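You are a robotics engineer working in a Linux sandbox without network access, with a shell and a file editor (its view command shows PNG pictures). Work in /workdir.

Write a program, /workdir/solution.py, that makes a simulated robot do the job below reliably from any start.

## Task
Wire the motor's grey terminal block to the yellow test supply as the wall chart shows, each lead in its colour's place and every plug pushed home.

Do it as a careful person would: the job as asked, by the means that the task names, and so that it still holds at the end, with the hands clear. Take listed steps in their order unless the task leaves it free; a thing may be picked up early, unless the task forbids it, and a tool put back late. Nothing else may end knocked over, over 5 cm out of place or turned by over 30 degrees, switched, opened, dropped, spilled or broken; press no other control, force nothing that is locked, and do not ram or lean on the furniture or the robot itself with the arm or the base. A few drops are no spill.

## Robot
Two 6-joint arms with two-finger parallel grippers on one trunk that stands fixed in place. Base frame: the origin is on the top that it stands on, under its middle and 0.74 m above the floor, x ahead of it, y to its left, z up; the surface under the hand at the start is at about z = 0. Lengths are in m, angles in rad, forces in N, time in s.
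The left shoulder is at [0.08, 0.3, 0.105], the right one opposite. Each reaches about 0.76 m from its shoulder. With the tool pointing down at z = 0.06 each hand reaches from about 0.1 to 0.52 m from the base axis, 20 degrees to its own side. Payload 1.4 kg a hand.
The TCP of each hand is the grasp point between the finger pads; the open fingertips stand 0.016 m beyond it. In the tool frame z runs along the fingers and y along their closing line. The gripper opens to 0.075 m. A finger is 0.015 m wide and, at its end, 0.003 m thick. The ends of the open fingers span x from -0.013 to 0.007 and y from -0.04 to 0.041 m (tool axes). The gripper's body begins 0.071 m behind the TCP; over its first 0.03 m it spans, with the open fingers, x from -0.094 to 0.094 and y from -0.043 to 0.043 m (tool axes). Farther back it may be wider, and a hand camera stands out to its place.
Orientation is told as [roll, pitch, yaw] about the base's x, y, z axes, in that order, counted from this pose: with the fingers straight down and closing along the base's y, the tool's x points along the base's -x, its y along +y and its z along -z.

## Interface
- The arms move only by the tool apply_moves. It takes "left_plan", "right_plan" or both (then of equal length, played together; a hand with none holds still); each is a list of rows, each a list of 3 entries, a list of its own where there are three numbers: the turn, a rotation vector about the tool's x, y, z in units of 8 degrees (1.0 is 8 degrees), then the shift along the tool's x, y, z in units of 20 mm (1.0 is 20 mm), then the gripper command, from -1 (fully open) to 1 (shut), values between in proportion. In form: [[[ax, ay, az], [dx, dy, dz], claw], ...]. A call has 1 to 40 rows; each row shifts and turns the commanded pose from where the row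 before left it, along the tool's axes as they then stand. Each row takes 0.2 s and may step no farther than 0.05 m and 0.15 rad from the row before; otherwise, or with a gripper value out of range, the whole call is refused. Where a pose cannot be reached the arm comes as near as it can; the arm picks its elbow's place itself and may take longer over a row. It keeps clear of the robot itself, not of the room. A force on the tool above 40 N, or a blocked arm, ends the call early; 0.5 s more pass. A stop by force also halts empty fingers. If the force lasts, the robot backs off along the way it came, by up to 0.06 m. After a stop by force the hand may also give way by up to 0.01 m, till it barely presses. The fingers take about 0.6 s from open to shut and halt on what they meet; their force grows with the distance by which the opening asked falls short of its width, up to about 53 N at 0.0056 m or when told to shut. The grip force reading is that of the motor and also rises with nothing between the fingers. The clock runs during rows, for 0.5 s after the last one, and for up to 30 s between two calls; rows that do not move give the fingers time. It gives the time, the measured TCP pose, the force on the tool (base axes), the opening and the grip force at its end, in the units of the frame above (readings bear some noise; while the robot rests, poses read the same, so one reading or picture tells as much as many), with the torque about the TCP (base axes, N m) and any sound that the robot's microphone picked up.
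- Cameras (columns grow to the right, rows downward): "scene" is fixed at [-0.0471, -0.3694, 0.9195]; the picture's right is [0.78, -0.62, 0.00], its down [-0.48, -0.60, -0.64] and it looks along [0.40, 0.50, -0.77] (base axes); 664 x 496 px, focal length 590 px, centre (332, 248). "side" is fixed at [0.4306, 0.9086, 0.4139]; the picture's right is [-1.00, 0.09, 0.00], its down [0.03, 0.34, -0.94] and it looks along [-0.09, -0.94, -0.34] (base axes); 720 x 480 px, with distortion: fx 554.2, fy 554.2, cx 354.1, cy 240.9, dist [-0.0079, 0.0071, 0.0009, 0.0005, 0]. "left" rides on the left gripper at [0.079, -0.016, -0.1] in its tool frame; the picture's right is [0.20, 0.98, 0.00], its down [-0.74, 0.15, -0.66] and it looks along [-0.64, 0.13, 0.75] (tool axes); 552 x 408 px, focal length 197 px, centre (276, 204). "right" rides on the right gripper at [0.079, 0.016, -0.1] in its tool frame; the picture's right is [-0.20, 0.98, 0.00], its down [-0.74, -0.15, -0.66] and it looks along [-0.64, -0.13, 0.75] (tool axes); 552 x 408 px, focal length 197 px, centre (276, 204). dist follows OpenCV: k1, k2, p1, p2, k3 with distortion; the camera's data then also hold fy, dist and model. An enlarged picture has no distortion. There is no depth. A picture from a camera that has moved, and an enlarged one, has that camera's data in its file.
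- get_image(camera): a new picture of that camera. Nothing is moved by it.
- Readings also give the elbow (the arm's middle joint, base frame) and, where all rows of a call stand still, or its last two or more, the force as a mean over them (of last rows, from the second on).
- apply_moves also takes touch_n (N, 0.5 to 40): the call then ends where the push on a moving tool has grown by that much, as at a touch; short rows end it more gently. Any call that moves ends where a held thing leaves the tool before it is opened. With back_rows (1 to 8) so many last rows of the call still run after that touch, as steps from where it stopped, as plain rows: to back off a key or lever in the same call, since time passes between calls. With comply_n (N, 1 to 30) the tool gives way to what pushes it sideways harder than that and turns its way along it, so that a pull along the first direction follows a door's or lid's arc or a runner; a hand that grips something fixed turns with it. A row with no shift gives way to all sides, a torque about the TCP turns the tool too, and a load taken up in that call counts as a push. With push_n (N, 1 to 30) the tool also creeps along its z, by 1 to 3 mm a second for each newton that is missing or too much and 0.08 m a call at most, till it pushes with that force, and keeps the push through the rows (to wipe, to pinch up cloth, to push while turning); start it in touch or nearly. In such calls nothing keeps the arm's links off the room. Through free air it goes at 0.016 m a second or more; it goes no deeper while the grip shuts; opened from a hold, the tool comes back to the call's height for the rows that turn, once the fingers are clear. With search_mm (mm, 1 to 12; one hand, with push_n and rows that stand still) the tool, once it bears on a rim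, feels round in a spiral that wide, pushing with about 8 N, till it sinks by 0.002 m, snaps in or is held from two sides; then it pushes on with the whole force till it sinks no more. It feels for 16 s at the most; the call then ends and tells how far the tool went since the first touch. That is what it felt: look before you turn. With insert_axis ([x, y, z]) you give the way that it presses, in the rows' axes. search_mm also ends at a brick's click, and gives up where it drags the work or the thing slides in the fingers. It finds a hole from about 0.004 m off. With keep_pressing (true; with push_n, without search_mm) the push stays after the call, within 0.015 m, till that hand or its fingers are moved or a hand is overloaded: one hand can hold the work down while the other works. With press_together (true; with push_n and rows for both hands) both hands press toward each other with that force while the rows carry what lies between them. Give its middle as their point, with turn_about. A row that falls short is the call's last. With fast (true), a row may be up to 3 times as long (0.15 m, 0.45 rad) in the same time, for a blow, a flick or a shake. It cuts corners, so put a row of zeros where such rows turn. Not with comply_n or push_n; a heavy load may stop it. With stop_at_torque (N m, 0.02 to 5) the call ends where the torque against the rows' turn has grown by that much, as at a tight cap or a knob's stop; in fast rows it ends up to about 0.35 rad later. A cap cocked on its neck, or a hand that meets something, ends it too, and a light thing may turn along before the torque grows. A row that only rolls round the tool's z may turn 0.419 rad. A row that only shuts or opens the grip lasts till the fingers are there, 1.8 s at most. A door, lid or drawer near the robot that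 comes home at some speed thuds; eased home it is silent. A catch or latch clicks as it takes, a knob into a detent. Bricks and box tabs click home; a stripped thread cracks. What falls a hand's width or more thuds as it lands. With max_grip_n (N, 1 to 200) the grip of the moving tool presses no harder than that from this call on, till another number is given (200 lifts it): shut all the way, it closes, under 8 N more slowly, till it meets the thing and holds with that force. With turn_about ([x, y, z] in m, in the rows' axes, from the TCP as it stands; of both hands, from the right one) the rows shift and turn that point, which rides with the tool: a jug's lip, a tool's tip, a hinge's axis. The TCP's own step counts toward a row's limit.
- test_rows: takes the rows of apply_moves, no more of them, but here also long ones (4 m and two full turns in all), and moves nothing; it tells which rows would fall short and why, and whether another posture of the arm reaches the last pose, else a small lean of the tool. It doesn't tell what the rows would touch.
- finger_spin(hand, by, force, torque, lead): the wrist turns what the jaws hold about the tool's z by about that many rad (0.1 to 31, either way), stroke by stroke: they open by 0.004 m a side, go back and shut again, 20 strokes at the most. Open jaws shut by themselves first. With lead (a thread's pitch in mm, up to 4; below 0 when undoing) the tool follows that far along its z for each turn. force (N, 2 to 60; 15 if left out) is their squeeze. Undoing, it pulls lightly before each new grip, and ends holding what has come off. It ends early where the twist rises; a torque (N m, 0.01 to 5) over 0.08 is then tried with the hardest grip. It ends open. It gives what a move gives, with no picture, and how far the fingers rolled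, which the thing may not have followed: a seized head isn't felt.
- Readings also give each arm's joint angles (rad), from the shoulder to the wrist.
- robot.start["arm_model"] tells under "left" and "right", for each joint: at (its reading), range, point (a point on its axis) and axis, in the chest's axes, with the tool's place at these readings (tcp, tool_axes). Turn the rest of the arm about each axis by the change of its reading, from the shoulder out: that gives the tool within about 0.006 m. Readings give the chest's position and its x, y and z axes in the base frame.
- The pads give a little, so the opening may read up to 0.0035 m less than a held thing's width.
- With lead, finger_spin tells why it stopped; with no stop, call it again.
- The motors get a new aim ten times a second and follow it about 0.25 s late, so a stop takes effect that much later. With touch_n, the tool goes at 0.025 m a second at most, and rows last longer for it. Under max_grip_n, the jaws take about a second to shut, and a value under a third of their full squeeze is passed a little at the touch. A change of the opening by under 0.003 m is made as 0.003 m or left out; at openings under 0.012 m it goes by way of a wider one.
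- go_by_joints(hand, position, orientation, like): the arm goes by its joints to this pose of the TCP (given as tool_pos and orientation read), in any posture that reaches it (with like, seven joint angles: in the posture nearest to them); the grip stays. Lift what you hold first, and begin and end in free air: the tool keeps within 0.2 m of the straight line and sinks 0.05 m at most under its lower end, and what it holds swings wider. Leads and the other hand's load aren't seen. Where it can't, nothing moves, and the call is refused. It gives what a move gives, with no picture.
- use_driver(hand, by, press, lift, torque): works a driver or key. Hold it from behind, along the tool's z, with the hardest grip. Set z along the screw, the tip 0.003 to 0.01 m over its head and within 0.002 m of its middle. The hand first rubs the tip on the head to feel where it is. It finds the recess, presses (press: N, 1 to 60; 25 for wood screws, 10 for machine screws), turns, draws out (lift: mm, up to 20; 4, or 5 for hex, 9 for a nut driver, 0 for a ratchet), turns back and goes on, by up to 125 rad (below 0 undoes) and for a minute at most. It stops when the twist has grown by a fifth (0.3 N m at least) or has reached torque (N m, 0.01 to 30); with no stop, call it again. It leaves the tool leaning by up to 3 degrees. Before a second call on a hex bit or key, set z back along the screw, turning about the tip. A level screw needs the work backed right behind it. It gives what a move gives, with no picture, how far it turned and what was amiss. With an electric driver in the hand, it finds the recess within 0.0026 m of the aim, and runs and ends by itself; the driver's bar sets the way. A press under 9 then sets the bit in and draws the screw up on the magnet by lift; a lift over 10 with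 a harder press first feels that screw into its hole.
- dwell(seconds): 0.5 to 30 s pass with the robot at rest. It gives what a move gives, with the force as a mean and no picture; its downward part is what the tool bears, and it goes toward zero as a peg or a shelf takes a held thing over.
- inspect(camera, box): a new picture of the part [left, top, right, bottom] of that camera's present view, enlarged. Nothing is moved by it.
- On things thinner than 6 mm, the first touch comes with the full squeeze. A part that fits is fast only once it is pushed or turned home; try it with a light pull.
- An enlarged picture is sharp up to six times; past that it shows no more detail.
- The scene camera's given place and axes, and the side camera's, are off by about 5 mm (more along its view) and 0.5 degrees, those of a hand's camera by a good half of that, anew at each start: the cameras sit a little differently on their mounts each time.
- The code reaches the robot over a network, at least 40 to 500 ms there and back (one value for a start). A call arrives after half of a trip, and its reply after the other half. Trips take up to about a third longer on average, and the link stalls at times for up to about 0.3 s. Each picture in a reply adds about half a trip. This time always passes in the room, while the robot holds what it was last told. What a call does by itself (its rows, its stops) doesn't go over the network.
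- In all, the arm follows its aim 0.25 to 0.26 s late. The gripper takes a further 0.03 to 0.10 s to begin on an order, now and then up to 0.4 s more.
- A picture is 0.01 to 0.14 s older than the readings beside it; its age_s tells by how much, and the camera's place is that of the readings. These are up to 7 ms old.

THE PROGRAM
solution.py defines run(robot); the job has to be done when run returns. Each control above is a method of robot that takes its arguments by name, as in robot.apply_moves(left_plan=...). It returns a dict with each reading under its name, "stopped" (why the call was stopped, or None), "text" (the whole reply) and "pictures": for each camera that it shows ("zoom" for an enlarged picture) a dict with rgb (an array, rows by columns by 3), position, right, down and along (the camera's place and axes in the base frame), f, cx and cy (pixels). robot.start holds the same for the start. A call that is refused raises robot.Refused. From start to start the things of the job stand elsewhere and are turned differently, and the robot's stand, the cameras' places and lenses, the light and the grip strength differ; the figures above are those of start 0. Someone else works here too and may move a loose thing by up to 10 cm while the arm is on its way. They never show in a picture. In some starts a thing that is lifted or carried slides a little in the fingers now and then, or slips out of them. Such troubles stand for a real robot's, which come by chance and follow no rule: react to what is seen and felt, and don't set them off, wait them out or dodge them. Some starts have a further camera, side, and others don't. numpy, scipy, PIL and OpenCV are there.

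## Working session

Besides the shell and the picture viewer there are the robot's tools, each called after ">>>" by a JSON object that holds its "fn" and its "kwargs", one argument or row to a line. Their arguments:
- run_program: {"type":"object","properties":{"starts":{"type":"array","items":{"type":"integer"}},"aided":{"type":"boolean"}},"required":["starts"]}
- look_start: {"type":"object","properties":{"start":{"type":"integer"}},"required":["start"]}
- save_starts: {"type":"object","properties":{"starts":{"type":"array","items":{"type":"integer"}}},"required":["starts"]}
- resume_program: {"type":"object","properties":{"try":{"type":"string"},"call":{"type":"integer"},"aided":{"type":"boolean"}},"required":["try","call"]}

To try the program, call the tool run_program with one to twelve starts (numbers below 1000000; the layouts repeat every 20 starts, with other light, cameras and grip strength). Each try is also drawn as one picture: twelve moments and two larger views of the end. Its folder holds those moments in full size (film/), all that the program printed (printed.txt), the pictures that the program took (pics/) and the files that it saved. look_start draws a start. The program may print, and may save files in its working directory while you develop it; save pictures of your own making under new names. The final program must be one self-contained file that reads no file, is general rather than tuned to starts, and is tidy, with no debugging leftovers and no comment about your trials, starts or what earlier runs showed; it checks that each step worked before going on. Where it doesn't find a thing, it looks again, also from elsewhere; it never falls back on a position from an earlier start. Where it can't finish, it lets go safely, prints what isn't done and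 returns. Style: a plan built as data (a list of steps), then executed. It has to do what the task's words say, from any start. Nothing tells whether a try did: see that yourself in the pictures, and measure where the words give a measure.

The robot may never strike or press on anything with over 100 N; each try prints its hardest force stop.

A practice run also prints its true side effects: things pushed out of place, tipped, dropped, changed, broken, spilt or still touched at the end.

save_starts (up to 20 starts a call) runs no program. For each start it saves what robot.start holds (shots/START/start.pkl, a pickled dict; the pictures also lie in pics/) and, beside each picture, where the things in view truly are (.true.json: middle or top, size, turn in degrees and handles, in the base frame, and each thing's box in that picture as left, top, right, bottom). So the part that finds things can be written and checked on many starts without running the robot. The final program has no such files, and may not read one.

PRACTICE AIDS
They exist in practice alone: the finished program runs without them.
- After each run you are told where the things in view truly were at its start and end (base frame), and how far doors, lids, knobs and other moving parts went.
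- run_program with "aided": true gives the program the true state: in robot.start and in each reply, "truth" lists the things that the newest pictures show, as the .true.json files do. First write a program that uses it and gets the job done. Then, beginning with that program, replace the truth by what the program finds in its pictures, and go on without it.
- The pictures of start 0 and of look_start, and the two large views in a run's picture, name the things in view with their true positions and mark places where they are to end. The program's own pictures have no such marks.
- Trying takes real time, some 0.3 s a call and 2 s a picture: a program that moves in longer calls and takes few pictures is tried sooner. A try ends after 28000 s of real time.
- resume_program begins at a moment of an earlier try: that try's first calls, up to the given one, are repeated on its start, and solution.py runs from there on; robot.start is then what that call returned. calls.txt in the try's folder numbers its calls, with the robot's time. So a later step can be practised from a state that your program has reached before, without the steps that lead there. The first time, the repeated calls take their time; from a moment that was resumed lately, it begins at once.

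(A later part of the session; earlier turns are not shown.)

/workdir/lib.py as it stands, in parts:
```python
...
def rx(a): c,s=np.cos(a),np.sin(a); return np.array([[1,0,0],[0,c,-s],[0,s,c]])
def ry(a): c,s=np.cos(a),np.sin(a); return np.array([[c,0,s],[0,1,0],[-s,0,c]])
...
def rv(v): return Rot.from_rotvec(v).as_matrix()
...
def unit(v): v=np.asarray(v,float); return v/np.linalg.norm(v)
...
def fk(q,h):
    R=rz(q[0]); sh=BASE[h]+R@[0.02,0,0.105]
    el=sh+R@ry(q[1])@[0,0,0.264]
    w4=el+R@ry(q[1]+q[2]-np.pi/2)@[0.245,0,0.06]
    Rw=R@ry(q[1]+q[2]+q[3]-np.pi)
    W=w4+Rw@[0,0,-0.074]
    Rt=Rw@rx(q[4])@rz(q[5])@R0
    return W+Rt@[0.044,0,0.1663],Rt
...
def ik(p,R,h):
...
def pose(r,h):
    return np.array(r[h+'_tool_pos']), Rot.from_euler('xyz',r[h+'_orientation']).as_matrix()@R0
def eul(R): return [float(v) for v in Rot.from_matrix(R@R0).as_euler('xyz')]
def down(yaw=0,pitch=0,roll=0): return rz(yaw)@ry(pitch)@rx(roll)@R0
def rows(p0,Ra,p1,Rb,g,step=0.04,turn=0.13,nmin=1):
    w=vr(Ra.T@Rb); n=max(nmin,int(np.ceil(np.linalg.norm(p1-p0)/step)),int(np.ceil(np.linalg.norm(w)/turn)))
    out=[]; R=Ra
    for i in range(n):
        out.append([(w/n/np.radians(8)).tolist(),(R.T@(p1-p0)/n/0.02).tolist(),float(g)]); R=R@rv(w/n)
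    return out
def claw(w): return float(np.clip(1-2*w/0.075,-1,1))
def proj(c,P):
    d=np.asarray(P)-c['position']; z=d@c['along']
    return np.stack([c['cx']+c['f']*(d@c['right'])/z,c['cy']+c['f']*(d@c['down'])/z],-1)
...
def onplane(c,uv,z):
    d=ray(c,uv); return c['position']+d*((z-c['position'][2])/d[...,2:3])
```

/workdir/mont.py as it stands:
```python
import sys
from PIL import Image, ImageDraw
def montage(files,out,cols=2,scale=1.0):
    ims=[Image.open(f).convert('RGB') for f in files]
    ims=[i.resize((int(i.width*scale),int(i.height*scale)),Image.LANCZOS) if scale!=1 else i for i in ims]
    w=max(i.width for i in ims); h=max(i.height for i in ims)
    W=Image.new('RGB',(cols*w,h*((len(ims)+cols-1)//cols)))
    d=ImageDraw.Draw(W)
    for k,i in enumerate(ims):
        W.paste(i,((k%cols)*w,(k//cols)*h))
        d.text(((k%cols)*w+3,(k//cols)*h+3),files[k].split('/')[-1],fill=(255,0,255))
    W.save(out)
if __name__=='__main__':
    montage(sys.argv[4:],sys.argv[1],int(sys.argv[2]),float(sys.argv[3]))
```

View /workdir/v/a.png

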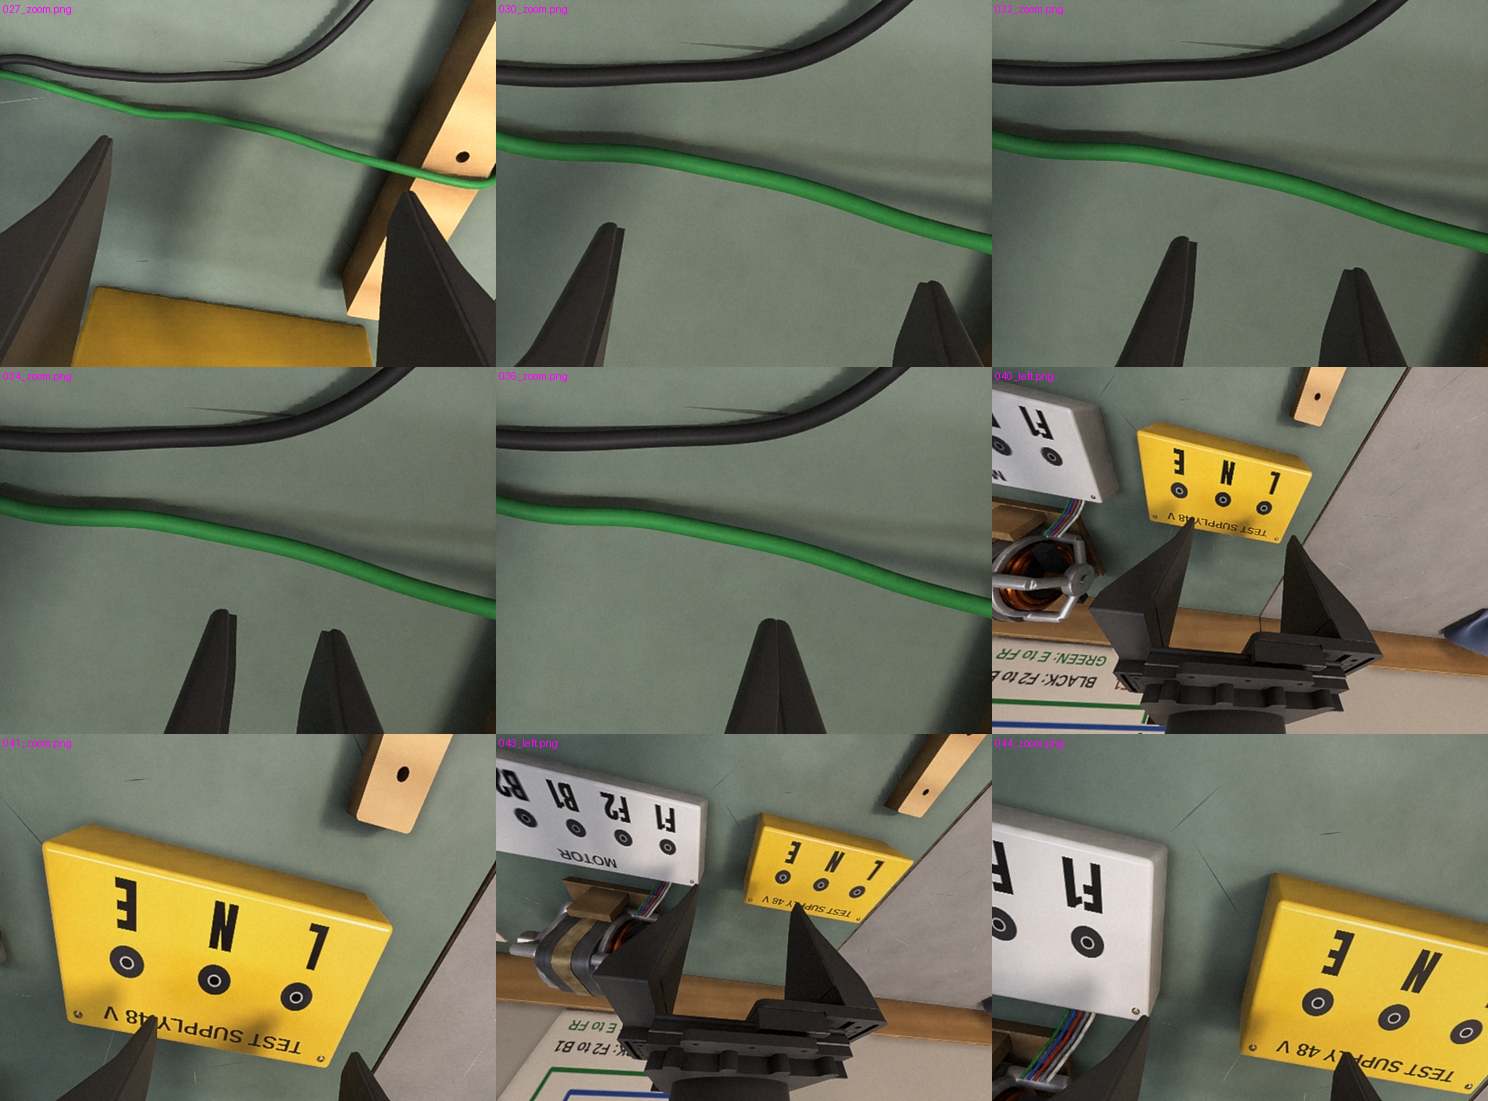

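```bash
cd /workdir; cat > an1.py <<'EOF'
from lib import *
import cv2
from scipy.optimize import least_squares
def discs(rgb):
    g=cv2.GaussianBlur(rgb[...,:2].mean(2).astype(np.float32),(0,0),0.6)
    bg=cv2.morphologyEx(g,cv2.MORPH_CLOSE,np.ones((61,61),np.uint8))
    m=(g<0.55*bg).astype(np.uint8)
    cs,_=cv2.findContours(m,cv2.RETR_LIST,cv2.CHAIN_APPROX_NONE)
    out=[]
    for c in cs:
        if len(c)<20: continue
        (x,y),(a,b),t=cv2.fitEllipse(c)
        if min(a,b)<7 or max(a,b)>2.6*min(a,b): continue
        p=c[:,0]-[x,y]; ct,st=np.cos(np.radians(t)),np.sin(np.radians(t))
        r=np.hypot((p[:,0]*ct+p[:,1]*st)/(a/2),(-p[:,0]*st+p[:,1]*ct)/(b/2))
        if np.abs(r-1).max()*min(a,b)/2>1.3: continue
        th=np.linspace(0,2*np.pi,24,endpoint=False)
        def ring(k):
            u=k*a/2*np.cos(th); v=k*b/2*np.sin(th)
            return cv2.remap(g,(x+u*ct-v*st).astype(np.float32)[None],(y+u*st+v*ct).astype(np.float32)[None],cv2.INTER_LINEAR)[0]
        if np.median(ring(.37))<np.median(ring(.72))+12 or np.median(ring(1.4))<1.8*np.median(ring(.72)): continue
        out.append((x+.5,y+.5,a,b))
    return np.array(out).reshape(-1,4)
if __name__=='__main__':
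  for s in (0,1,3):
    log=pickle.load(open(f'runs/004_start{s}/log.pkl','rb'))
    obs=[]
    for tag,r,c in log:
        if tag=='finger': continue
        d=discs(c['rgb'])
        if not len(d): continue
        P=onplane(c,d[:,:2],0.04)
        for p,dd in zip(P,d): obs.append((r,c,dd,p))
        if s==1 and tag=='view': print(np.round(P[np.argsort(-P[:,1]),:2]*1000).astype(int).tolist())
    pickle.dump(obs,open(f'obs{s}.pkl','wb'))
EOF
python3 an1.py
python3 - <<'EOF'
import sys; sys.path.insert(0,'/workdir')
from lib import *
import cv2
from PIL import Image
# rectified scene views at z=0.04
ims=[]
for s in (0,14,17,11):
    c=pickle.load(open(f'/workdir/shots/{s}/start.pkl','rb'))['pictures']['scene']
    X,Y=np.meshgrid(np.arange(0.62,-0.08,-0.001),np.arange(0.8,-0.3,-0.001),indexing='ij')
    uv=proj(c,np.stack([X,Y,0*X+0.02],-1)).astype(np.float32)-.5
    im=cv2.remap(c['rgb'],uv[...,0],uv[...,1],cv2.INTER_CUBIC)
    for x in np.arange(0,0.61,0.1):
        for y in np.arange(-0.2,0.8,0.1):
            cv2.drawMarker(im,(int(round((0.8-y)*1000)),int(round((0.62-x)*1000))),(255,0,0) if abs(y)>1e-6 else (255,255,255),0,8)
    ims.append(cv2.resize(im,None,fx=.7,fy=.7,interpolation=cv2.INTER_AREA))
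Image.fromarray(np.vstack([np.hstack(ims[:2]),np.hstack(ims[2:])])).save('/workdir/v/a.png')
EOF
```

```text
[[420, 325], [420, 279], [420, 232], [411, 116], [411, 75], [1321, -134]]
[[422, 337], [421, 290], [421, 243], [412, 117], [412, 75], [412, 33], [411, -10], [1328, -350]]
[[425, 350], [424, 302], [424, 254], [414, 118], [413, 75], [413, 33], [412, -10], [412, -52]]
[[416, 292], [415, 245], [1003, 225], [410, 114]]
[[423, 323], [423, 276], [422, 229]]
[[410, 333], [409, 286], [409, 239]]
[[420, 276], [419, 230], [415, 113]]
[[426, 342], [425, 294], [425, 246], [414, 119], [413, 77]]
[[421, 332], [421, 285], [421, 239], [413, 117], [413, 75], [413, 32], [412, -10], [413, -53]]
[[422, 336], [421, 289], [421, 242], [412, 116], [411, 74], [411, 32], [411, -11], [1327, -356]]
[[417, 118], [417, 75], [417, 32], [1573, 7]]
[[421, 323], [420, 276], [420, 229], [411, 114], [1366, -173]]
```

View /workdir/v/a.png

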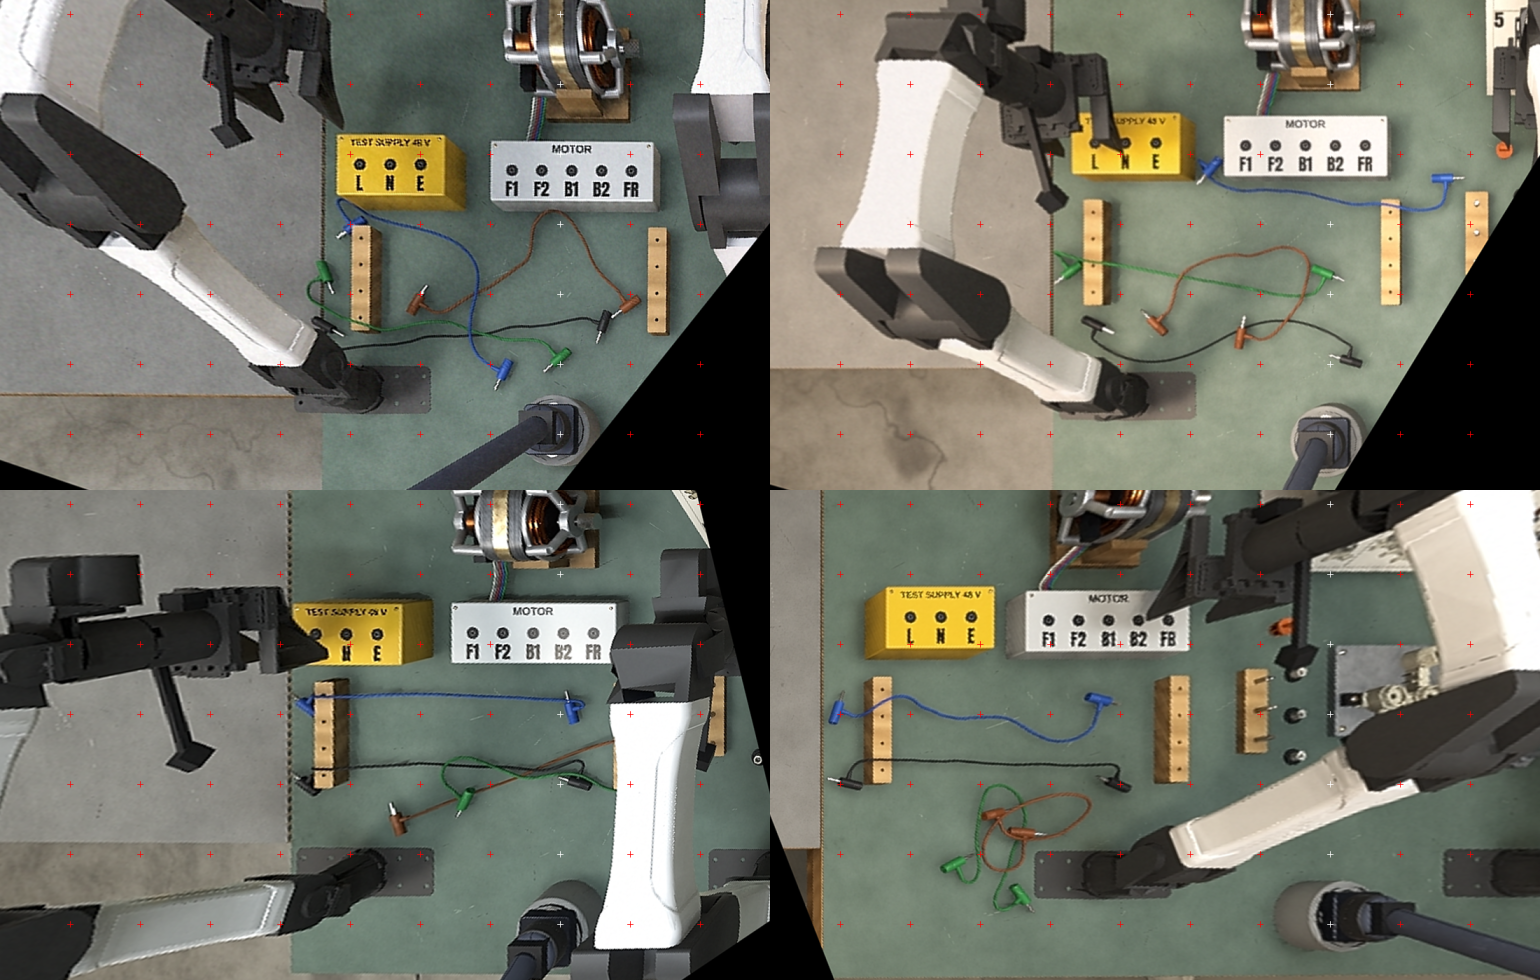

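```bash
cd /workdir; cat > an2.py <<'EOF'
from lib import *
from scipy.optimize import least_squares
h='left'
OFF={0:(0.363,0.0),1:(0.413,0.05),3:(0.413,0.15)}
def torques(q):
    # gravity moments about j1, j3, j4 (relative)
    sh=np.array([0.02,0,0.105]); el=sh+ry(q[1])@[0,0,0.264]; w4=el+ry(q[1]+q[2]-np.pi/2)@[0.245,0,0.06]
    Rw=ry(q[1]+q[2]+q[3]-np.pi); W=w4+Rw@[0,0,-0.074]; G=W+Rw@rx(q[4])@[0,0,-0.07]
    ms=[(1.4,(sh+el)/2),(1.0,(el+w4)/2),(0.45,(w4+W)/2),(0.9,G)]
    t=np.zeros(6)
    t[1]=sum(m*(p[0]-sh[0]) for m,p in ms); t[2]=sum(m*(p[0]-el[0]) for m,p in ms[1:]); t[3]=sum(m*(p[0]-w4[0]) for m,p in ms[2:])
    t[4]=-0.9*(G-W)[1]*np.cos(q[1]+q[2]+q[3]-np.pi)
    return 9.81*t
for s in (0,1,3):
    obs=pickle.load(open(f'obs{s}.pkl','rb')); x0,dy=OFF[s]
    S0=np.array([[x0,dy+y,0.05] for y in (0.275,0.233,0.191)]+[[x0,dy+y,0.035] for y in (0.067,0.025,-0.017,-0.059,-0.101)])
    O=[]
    for r,c,d,p in obs:
        e=[np.linalg.norm(onplane(c,d[:2],S[2])-S) for S in S0]; k=int(np.argmin(e))
        if e[k]<0.02:
            pt,Rt=pose(r,h); q=ik(pt,Rt,h)
            Rc=np.stack([c['right'],c['down'],c['along']],1)
            O.append((k,q,Rt.T@(c['position']-pt),Rt.T@Rc,(d[:2]-[c['cx'],c['cy']])/c['f'],torques(q),r['t']))
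    def res(x,use):
        dq=x[:6]*use[0]; dc=x[6:9]*use[1]; dr=x[9:12]*use[1]; k=np.r_[0,x[12:16],0]*use[2]
        y=x[16:]
        S=np.array([[y[0],y[1]-i*y[2],y[3]] for i in range(3)]+[[y[4],y[5]-i*y[6],y[7]] for i in range(5)])
        out=[]
        for kk,q,pc,Rc,uv,tq,t in O:
            p,R=fk(q+dq+k*tq,h); d=(R@rv(dr)@Rc).T@(S[kk]-p-R@(pc+dc))
            out+=list((d[:2]-uv*d[2])*1000)
        return np.r_[out,x[:6]/0.05*.3,x[6:9]/0.003*.3,x[9:12]/0.006*.3,x[12:16]/0.02*.3]
    for use in ((0,0,0),(0,1,0),(1,1,0),(1,1,1)):
        x=np.r_[np.zeros(16),x0,dy+.275,.042,.05,x0,dy+.067,.042,.035]
        f=least_squares(res,x,args=(use,))
        print(s,use,len(O),'rms %.2f'%np.std(f.fun[:-16]),'dq',np.degrees(f.x[:6]).round(1),'cam',(f.x[6:9]*1000).round(1),np.degrees(f.x[9:12]).round(2),'k',f.x[12:16].round(4),(f.x[16:]*1000).round(1))
EOF
python3 an2.py
```

```text
0 (0, 0, 0) 49 rms 3.86 dq [0. 0. 0. 0. 0. 0.] cam [0. 0. 0.] [0. 0. 0.] k [0. 0. 0. 0.] [359.5 258.9  42.2  56.3 366.2  56.   42.6  45.7]
0 (0, 1, 0) 49 rms 0.95 dq [0. 0. 0. 0. 0. 0.] cam [ 8.1 10.3  1.9] [-1.42 -1.33  6.2 ] k [ 0. -0. -0.  0.] [363.7 264.   41.7  55.2 360.8  59.9  42.   43.2]
0 (1, 1, 0) 49 rms 0.34 dq [-0.7  1.2  4.2 -2.1  1.5 -4.6] cam [ 2.5 -0.6  1.5] [-0.53 -0.56  0.2 ] k [0. 0. 0. 0.] [353.  268.1  41.5  34.7 352.9  66.9  41.9  18.5]
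0 (1, 1, 1) 49 rms 0.28 dq [-0.5  4.7  1.2 -5.4  1.3 -4.8] cam [ 3.9 -1.2  2.2] [-0.59 -0.23  0.19] k [-0.0033  0.0164 -0.0268  0.0018] [358.9 267.8  42.3  11.5 358.6  62.8  42.6  -4.8]
1 (0, 0, 0) 98 rms 1.56 dq [0. 0. 0. 0. 0. 0.] cam [0. 0. 0.] [0. 0. 0.] k [0. 0. 0. 0.] [412.4 319.7  42.1  58.2 412.2 117.3  41.9  42. ]
1 (0, 1, 0) 98 rms 0.63 dq [0. 0. 0. 0. 0. 0.] cam [-3.9 -3.  -0.6] [ 0.25  0.53 -0.65] k [-0.  0.  0.  0.] [413.4 316.6  41.7  59.  414.3 115.2  41.8  43.5]
1 (1, 1, 0) 98 rms 0.57 dq [-0.5  0.1  1.3 -1.1  0.4  0.9] cam [-2.8 -0.8  0.5] [ 0.59  0.24 -0.07] k [ 0. -0. -0.  0.] [412.4 314.6  41.7  52.  412.7 113.2  41.8  36.2]
1 (1, 1, 1) 98 rms 0.56 dq [-0.6  0.2  1.5 -0.8  0.4  0.9] cam [-2.8 -0.7  2.8] [ 0.61  0.17 -0.06] k [-0.0001 -0.0019  0.0088  0.0121] [412.  314.5  41.7  50.8 412.1 113.3  41.7  34.9]
3 (0, 0, 0) 110 rms 3.34 dq [0. 0. 0. 0. 0. 0.] cam [0. 0. 0.] [0. 0. 0.] k [0. 0. 0. 0.] [414.6 418.3  42.   52.5 406.4 215.8  42.1  38.8]
3 (0, 1, 0) 110 rms 0.57 dq [0. 0. 0. 0. 0. 0.] cam [-7.1 -3.5 -4.9] [ 0.57  0.21 -3.14] k [-0.  0.  0. -0.] [413.6 415.4  41.7  60.3 415.3 214.2  41.4  44. ]
3 (1, 1, 0) 110 rms 0.47 dq [-0.5 -0.2  0.9 -1.1 -0.4  2.9] cam [-5.4  1.9 -4.3] [ 0.28  0.15 -0.25] k [-0.  0.  0.  0.] [415.4 411.5  41.8  56.2 415.5 209.8  41.8  40.1]
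3 (1, 1, 1) 110 rms 0.44 dq [-0.5  0.1  1.1 -0.4 -0.4  2.9] cam [-5.1  2.1  1. ] [ 0.33 -0.06 -0.22] k [ 0.0003 -0.0034  0.019   0.026 ] [414.7 411.1  41.6  52.4 414.7 209.9  41.6  36.4]
```

```bash
cd /workdir
python3 - <<'EOF'
import sys,json; sys.path.insert(0,'/workdir')
from lib import *
import cv2
from PIL import Image
def load(p):
    c={k:np.array(v) if isinstance(v,list) else v for k,v in json.load(open(p+'.json')).items()}; c['rgb']=np.array(Image.open(p+'.png').convert('RGB')); return c
c=load('runs/003_start0/pics/002_zoom')
ims=[]
for a,b in (((431,254),(246,210)),((263,174),(84,234))):
    A=onplane(c,a,0.0065); B=onplane(c,b,0.0065); u=unit(B-A); v=np.cross([0,0,1],u)
    print(A,B,np.linalg.norm(B-A), 'view', unit(A-c['position'])@np.array([u,v,[0,0,1]]).T)
    S,T=np.meshgrid(np.arange(-10,60,.05),np.arange(20,-20,-.05))
    uv=proj(c,A+S[...,None]*u/1000+T[...,None]*v/1000).astype(np.float32)-.5
    im=cv2.remap(c['rgb'],uv[...,0],uv[...,1],cv2.INTER_CUBIC)
    for s in range(-10,60,5):
        for t in range(-20,20,5): cv2.drawMarker(im,((s+10)*20,(20-t)*20),(255,255,0) if s*t else (255,0,0),0,8)
    ims.append(im[:620] if len(ims) else im[:620])
Image.fromarray(np.vstack(ims)).resize((1050,930)).save('v/a.png')
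EOF
```

```text
[ 0.2003 -0.108   0.0065] [ 0.1698 -0.0685  0.0065] 0.04997490090841927 view [ 0.0563 -0.3624 -0.9303]
[ 0.1793 -0.0636  0.0065] [ 0.1325 -0.0471  0.0065] 0.04962157074544633 view [-0.1136 -0.3676 -0.923 ]
```

View /workdir/v/a.png

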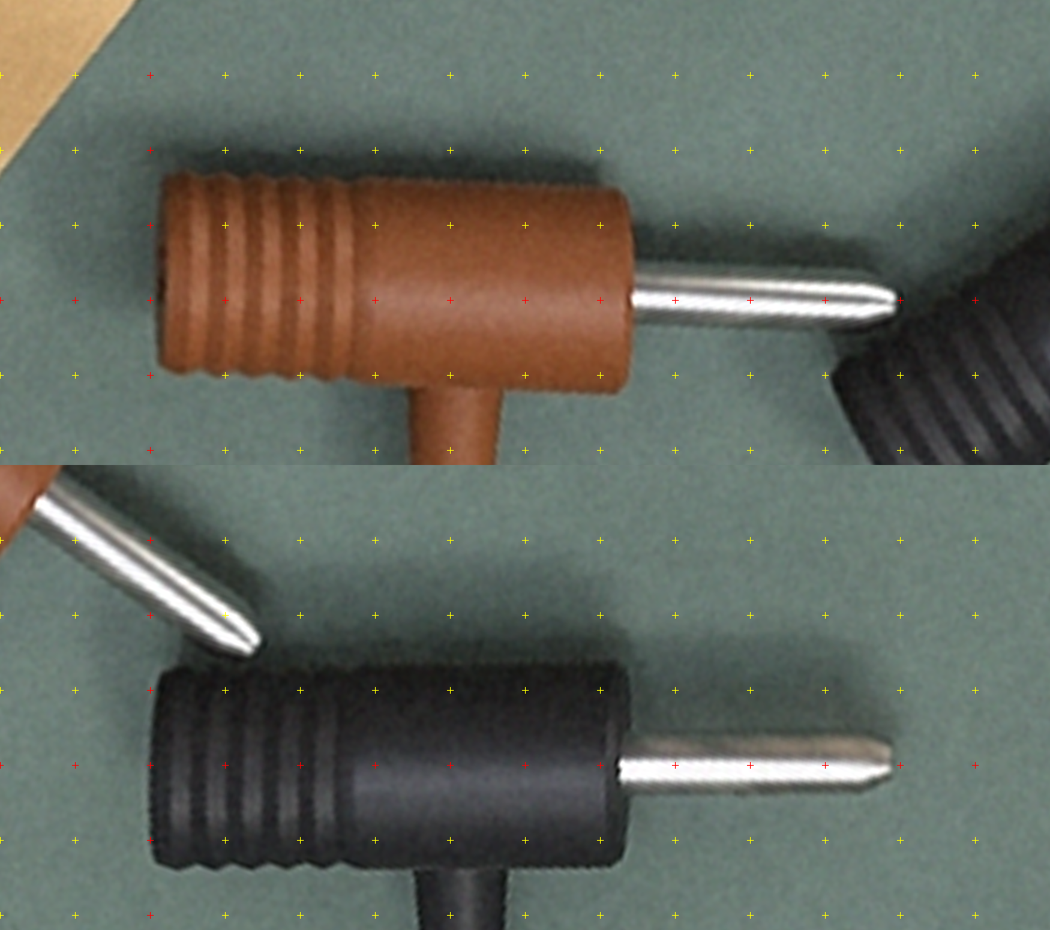

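```bash
cd /workdir
cat >> lib.py <<'EOF'
class Dev:
    def __init__(s,robot,h,dq=np.zeros(6)):
        s.r=robot; s.h=h; s.dq=dq; s.last=robot.start; s.g=-1; s.cmd=None; s.log=[]; s.f=open('dev.txt','w')
    def toread(s,p,R): return fk(ik(np.asarray(p,float),R,s.h)-s.dq,s.h)
    def true(s): return fk(ik(*pose(s.last,s.h),s.h)+s.dq,s.h)
    def say(s,*a): print(*a,file=s.f,flush=True)
    def show(s,tag):
        r=s.last; h=s.h; p,R=s.true()
        extra=[l for l in r['text'].split('\n') if not l.startswith(('t:','left_','right_','chest','left joints','right joints'))]
        s.say(tag,'t',r['t'],(p*1000).round(1),np.degrees(eul(R)).round(1),'F',r[h+'_ft_force'],'w',r[h+'_grip_width'],r[h+'_gripper_force'],extra or '')
    def jump(s,p,R,tag='jump'):
        s.cmd=s.toread(p,R); s.last=s.r.go_by_joints(hand=s.h,position=s.cmd[0].tolist(),orientation=eul(s.cmd[1])); s.show(tag)
    def path(s,poses,tag='',g=None,step=0.02,hold=0,**kw):
        if g is not None: s.g=g
        rr=[]
        for p,R in poses:
            t=s.toread(p,R); rr+=rows(*s.cmd,*t,s.g,step=step); s.cmd=t
        rr+=[[[0,0,0],[0,0,0],s.g]]*hold
        s.last=s.r.apply_moves(**{s.h+'_plan':rr},**kw); s.show(tag)
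        if s.last['stopped']: s.cmd=pose(s.last,s.h)
    def grip(s,w,tag='grip',n=1,**kw):
        s.g=claw(w); s.last=s.r.apply_moves(**{s.h+'_plan':[[[0,0,0],[0,0,0],s.g]]*n},**kw); s.show(tag)
    def pic(s,box,tag=''):
        z=s.r.inspect(camera=s.h,box=box); s.log.append((tag,s.last,z['pictures']['zoom'],z.get('truth'))); pickle.dump(s.log,open('log.pkl','wb')); return z
    def look(s,cam,P,half=0.05):
        c=s.r.start['pictures'][cam]; u,v=proj(c,P); k=c['f']*half/np.linalg.norm(P-c['position'])
        z=s.r.inspect(camera=cam,box=[int(u-k*1.33),int(v-k),int(u+k*1.33),int(v+k)]); return z
    def near(s,z):
        p,R=s.true()
        t=min((t for t in z['truth'] if 'plug' in t['name']),key=lambda t:np.linalg.norm(t['centre']-p))
        s.say('    truth',t['name'],t['centre'],t['yaw'],t['tilt'])
EOF
cat > solution.py <<'EOF'
import sys; sys.path.insert(0,'/workdir')
from lib import *
K=np.array([0,0,1.])
def run(robot):
    A=Dev(robot,'left',np.radians([-0.5,0.1,1.3,-1.1,0.4,0.9]))
    C=np.array([0.173,0.21,0.0065]); yaw=np.radians(3); a=np.array([np.cos(yaw),np.sin(yaw),0]); b=np.array([np.cos(np.radians(-87)),np.sin(np.radians(-87)),0])
    G=C-a*0.0185
    R=down(yaw)   # pin toward tool -x
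    def at(G,R,z=0.011,x=-0.003): return G-R@[x,0,z]
    A.jump(at(G+K*0.04,R),R); A.grip(0.026); A.pic([184,90,368,226],'above')
    A.path([(at(G+K*0.01,R),R)],'near',hold=2); A.pic([230,130,322,198],'near')
    A.path([(at(G-K*0.015,R),R)],'touch',touch_n=5); z=A.pic([230,130,322,198],'down'); A.near(z); A.look('scene',G)
    A.grip(0.0,max_grip_n=15); z=A.pic([230,130,322,198],'shut'); A.near(z)
    A.path([(at(G+K*0.06,R),R)],'lift',hold=2); z=A.pic([208,130,346,232],'lifted'); A.near(z); A.look('scene',G+K*0.06)
EOF
```

```text
(no output)
```

>>> {"fn": "run_program", "kwargs": {
  "starts": [1],
  "aided": true
}}

```text
start 1: the program ran to its end; ended at 12 s after 13 calls; force stops 0; side effects: black lead b is still touched; picture: runs/005_start1/film.png
truly, at the start (base frame, m): black lead middle [0.232, 0.179, 0.006]; black plug middle [0.174, 0.316, 0.007], turned -43.0 degrees; black plug middle [0.173, 0.21, 0.007], turned -87.0 degrees; green lead middle [0.261, 0.178, 0.008]; green plug middle [0.233, 0.381, 0.007], turned -46.0 degrees; green plug middle [0.237, -0.008, 0.006], turned -13.0 degrees; brown lead middle [0.123, -0.04, 0.005]; brown plug middle [0.056, 0.163, 0.006], turned -88.0 degrees; brown plug middle [0.195, -0.179, 0.008], turned -81.0 degrees; blue lead middle [0.273, -0.057, 0.008]; blue plug middle [0.152, -0.03, 0.006], turned 135.0 degrees; blue plug middle [0.401, -0.195, 0.007], turned 179.0 degrees; inlet filter middle [0.415, -0.25, 0.014], turned -90.0 degrees; valve diaphragm middle [0.35, -0.275, 0.007], turned 90.0 degrees; valve plunger middle [0.337, -0.21, 0.019], turned 90.0 degrees; valve diaphragm middle [0.29, -0.275, 0.007], turned 90.0 degrees
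truly, at the end (base frame, m): black lead middle [0.225, 0.178, 0.02]; black plug middle [0.174, 0.316, 0.007], turned -43.0 degrees; black plug middle [0.173, 0.203, 0.071], turned -88.0 degrees; green lead middle [0.261, 0.178, 0.008]; green plug middle [0.233, 0.381, 0.007], turned -46.0 degrees; green plug middle [0.237, -0.008, 0.006], turned -13.0 degrees; brown lead middle [0.123, -0.04, 0.005]; brown plug middle [0.056, 0.163, 0.006], turned -88.0 degrees; brown plug middle [0.195, -0.179, 0.008], turned -81.0 degrees; blue lead middle [0.273, -0.057, 0.008]; blue plug middle [0.152, -0.03, 0.006], turned 135.0 degrees; blue plug middle [0.401, -0.195, 0.007], turned 179.0 degrees; inlet filter middle [0.415, -0.25, 0.014], turned -90.0 degrees; valve diaphragm middle [0.35, -0.275, 0.007], turned 90.0 degrees; valve plunger middle [0.337, -0.21, 0.019], turned 90.0 degrees; valve diaphragm middle [0.29, -0.275, 0.007], turned 90.0 degrees
```

```bash
cd /workdir; D=$(ls -d runs/* | tail -1); cat $D/dev.txt;  python3 mont.py v/a.png 4 0.65 $D/pics/*zoom.png
```

```text
jump t 1.6 [151.5 207.7  59.9] [-0.3  0.5  2.9] F [2.2, -0.6, 2.1] w 0.075 0.1 
grip t 2.9 [151.2 208.   59.1] [-0.5  0.4  2.9] F [1.4, -0.6, 0.2] w 0.0258 0.0 
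near t 4.7 [151.3 207.8  29.9] [-0.7  0.1  2.9] F [0.3, -0.4, 0.7] w 0.0258 0.0 
touch t 6.9 [149.9 208.6  11.8] [-0.3  0.5  2.9] F [-0.4, -0.4, -0.5] w 0.0258 0.0 ["stopped in row 2 (left hand): the force on the tool changed by as much as was asked; the commanded pose now lies on the row's line, as far along as the tool got"]
    truth black plug [0.172, 0.209, 0.006] -86.0 90
grip t 9.5 [149.7 209.3  11.3] [-0.   0.5  2.8] F [0.5, -0.5, -0.2] w 0.0123 9.4 
    truth black plug [0.173, 0.203, 0.007] -89.0 90
lift t 11.7 [151.  208.4  74.5] [0.1 0.3 3. ] F [0.7, -0.4, -0.9] w 0.0123 9.7 
    truth black plug [0.173, 0.203, 0.071] -88.0 90
```

View /workdir/v/a.png

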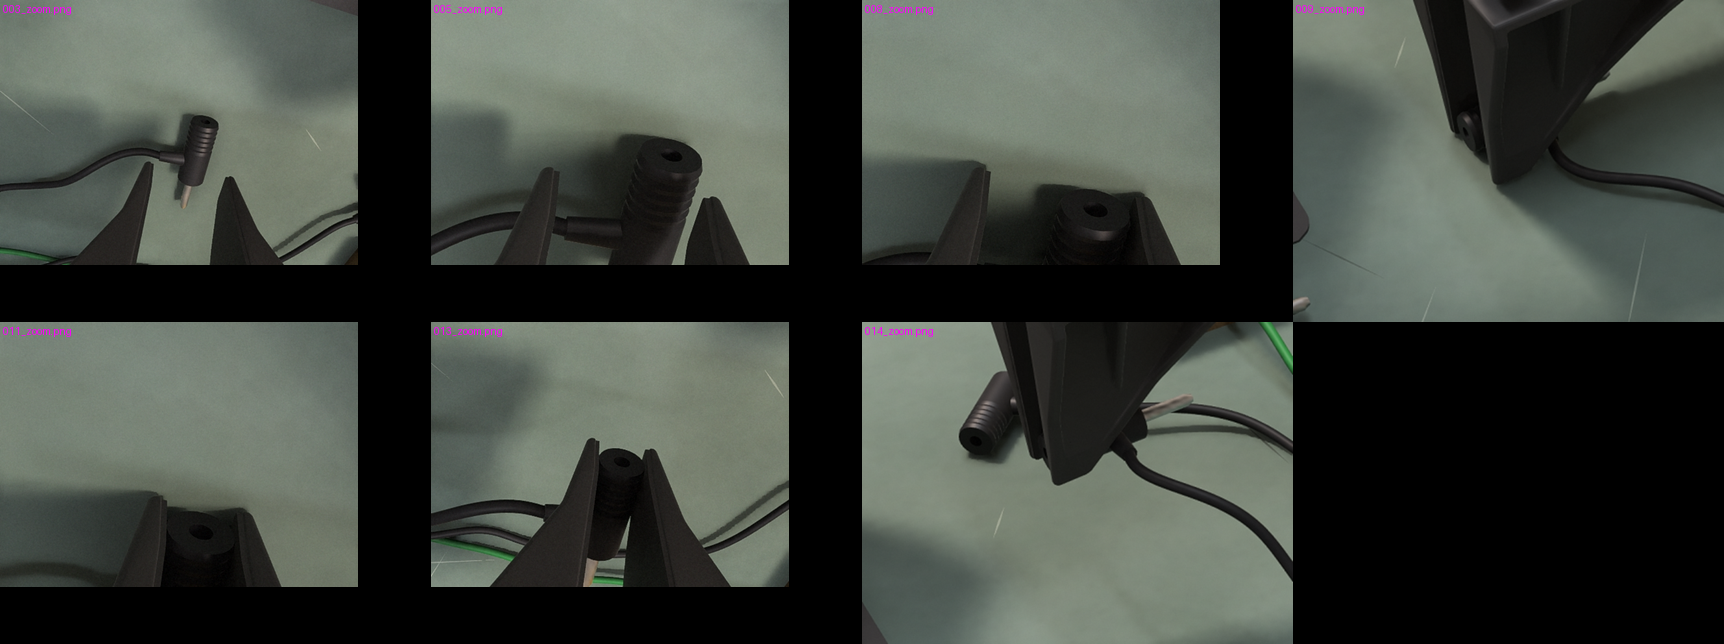

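```bash
cd /workdir; cat > an3.py <<'EOF'
from lib import *
import json,glob,cv2
from PIL import Image
OFF={}
for i in range(20):
    for f in sorted(glob.glob(f'shots/{i}/pics/*.true.json')):
        for t in json.load(open(f))['things']:
            if t['name']=='inlet filter': OFF[i]=np.round(np.array(t['centre'][:2])-[0.365,-0.3],3)
print({k:v.tolist() for k,v in OFF.items()})
rowsim=[]
for s in (0,1,3,7,10,13,14,17,11,18):
    if s not in OFF: continue
    c=pickle.load(open(f'/workdir/shots/{s}/start.pkl','rb'))['pictures']['scene']
    X,Y=np.meshgrid(np.arange(0.45,0.1,-0.001),np.arange(0.36,-0.24,-0.001),indexing='ij')
    uv=proj(c,np.stack([X+OFF[s][0],Y+OFF[s][1],0*X+np.where(X<0.305,0.024,np.where(Y>0.13,0.051,0.035))],-1)).astype(np.float32)-.5
    im=cv2.remap(c['rgb'],uv[...,0],uv[...,1],cv2.INTER_CUBIC)
    for x in np.arange(0.15,0.44,0.05):
        for y in np.arange(-0.2,0.36,0.05):
            cv2.drawMarker(im,(int(round((0.36-y)*1000)),int(round((0.45-x)*1000))),(255,0,0) if abs(y)>1e-6 else (255,255,255),0,5)
    cv2.putText(im,str(s),(5,20),0,.7,(255,255,255),2)
    rowsim.append(im)
Image.fromarray(np.vstack([np.hstack(rowsim[i:i+3]) for i in (0,3,6)])).save('/workdir/v/a.png')
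EOF
python3 an3.py
```

```text
{0: [0.0, 0.0], 1: [0.05, 0.05], 2: [0.05, 0.35], 3: [0.05, 0.15], 4: [0.05, 0.05], 5: [0.05, 0.15], 6: [0.05, 0.35], 7: [0.0, 0.0], 8: [0.05, 0.05], 9: [0.05, 0.05], 10: [0.05, 0.05], 11: [0.05, 0.35], 12: [0.05, 0.05], 13: [0.05, 0.15], 14: [0.05, 0.05], 15: [0.05, 0.15], 16: [0.05, 0.05], 17: [0.05, 0.05], 18: [0.05, 0.35], 19: [0.05, 0.05]}
```

View /workdir/v/a.png

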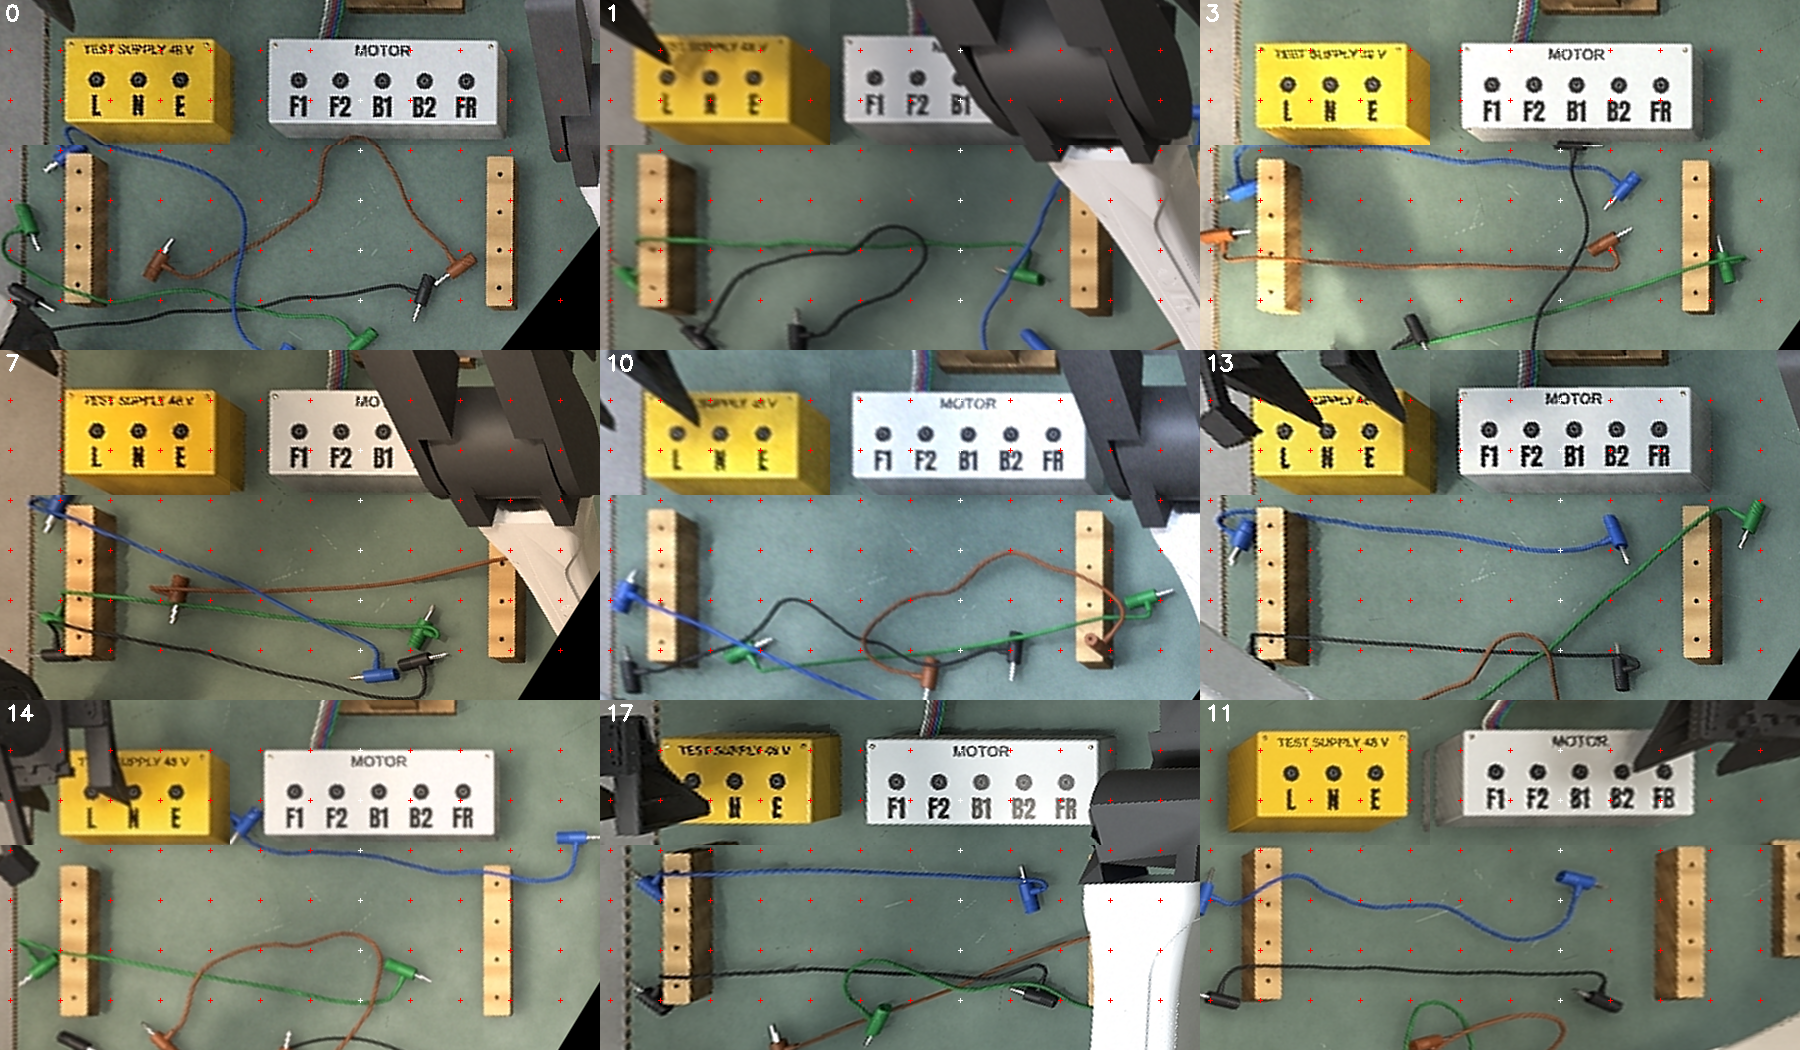

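```bash
cd /workdir
cat > solution.py <<'EOF'
import sys; sys.path.insert(0,'/workdir')
from lib import *
K=np.array([0,0,1.])
def run(robot):
    A=Dev(robot,'left',np.radians([-0.5,0.1,1.3,-1.1,0.4,0.9]))
    C=np.array([0.173,0.2145,0.0065]); yaw=np.radians(3); a=np.array([np.cos(yaw),np.sin(yaw),0])
    G=C-a*0.0185
    R=down(yaw)   # pin toward tool -x
    def at(G,R,z=0.008,x=-0.003): return G-R@[x,0,z]
    A.jump(at(G+K*0.04,R),R); A.grip(0.026)
    A.path([(at(G+K*0.01,R),R)],'near',hold=2)
    A.path([(at(G-K*0.015,R),R)],'touch',touch_n=5)
    A.grip(0.0,max_grip_n=15)
    A.path([(at(G+K*0.08,R),R)],'lift')
    u=np.array([0,1.,0]); W=np.array([0.29,0.3205,0])
    def tool(tau): return down(np.pi/2,np.radians(tau))
    R=tool(45); G=W-u*(0.043*0.707+0.008)+K*(0.006+0.043*0.707)
    A.jump(at(G+K*0.05,R),R)
    A.path([(at(G,R),R)],'low',hold=2); z=A.look('scene',G); A.near(z)
    for du,dz,tau in ((-0.025,0.048,45),(-0.015,0.052,35),(-0.008,0.054,20),(-0.004,0.054,0)):
        G=W+u*du+K*dz; R=tool(tau)
        A.path([(at(G,R),R)],'piv',step=0.005,hold=1); z=A.look('scene',G); A.near(z); A.pic([208,110,346,212],'piv')
    A.path([(at(G-u*0.02+K*0.03,R),R)],'off'); A.grip(0,max_grip_n=200); z=A.look('scene',G-u*0.02+K*0.02); A.near(z); A.pic([230,110,322,178],'off')
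EOF
```

```text
(no output)
```

>>> {"fn": "run_program", "kwargs": {
  "starts": [1],
  "aided": true
}}

```text
start 1: the program ran to its end; ended at 25 s after 25 calls; force stops 0; side effects: black lead b is still touched; picture: runs/006_start1/film.png
truly, at the start (base frame, m): black lead middle [0.232, 0.179, 0.006]; black plug middle [0.174, 0.316, 0.007], turned -43.0 degrees; black plug middle [0.173, 0.21, 0.007], turned -87.0 degrees; green lead middle [0.261, 0.178, 0.008]; green plug middle [0.233, 0.381, 0.007], turned -46.0 degrees; green plug middle [0.237, -0.008, 0.006], turned -13.0 degrees; brown lead middle [0.123, -0.04, 0.005]; brown plug middle [0.056, 0.163, 0.006], turned -88.0 degrees; brown plug middle [0.195, -0.179, 0.008], turned -81.0 degrees; blue lead middle [0.273, -0.057, 0.008]; blue plug middle [0.152, -0.03, 0.006], turned 135.0 degrees; blue plug middle [0.401, -0.195, 0.007], turned 179.0 degrees; inlet filter middle [0.415, -0.25, 0.014], turned -90.0 degrees; valve diaphragm middle [0.35, -0.275, 0.007], turned 90.0 degrees; valve plunger middle [0.337, -0.21, 0.019], turned 90.0 degrees; valve diaphragm middle [0.29, -0.275, 0.007], turned 90.0 degrees
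truly, at the end (base frame, m): black lead middle [0.299, 0.259, 0.029]; black plug middle [0.158, 0.326, 0.009], turned -43.0 degrees; black plug middle [0.296, 0.314, 0.083], turned -1.0 degrees; green lead middle [0.261, 0.179, 0.007]; green plug middle [0.233, 0.381, 0.007], turned -46.0 degrees; green plug middle [0.237, -0.008, 0.006], turned -12.0 degrees; brown lead middle [0.123, -0.04, 0.005]; brown plug middle [0.056, 0.163, 0.006], turned -88.0 degrees; brown plug middle [0.195, -0.179, 0.008], turned -81.0 degrees; blue lead middle [0.273, -0.057, 0.008]; blue plug middle [0.152, -0.03, 0.006], turned 135.0 degrees; blue plug middle [0.401, -0.195, 0.007], turned 179.0 degrees; inlet filter middle [0.415, -0.25, 0.014], turned -90.0 degrees; valve diaphragm middle [0.35, -0.275, 0.007], turned 90.0 degrees; valve plunger middle [0.337, -0.21, 0.019], turned 90.0 degrees; valve diaphragm middle [0.29, -0.275, 0.007], turned 90.0 degrees
```

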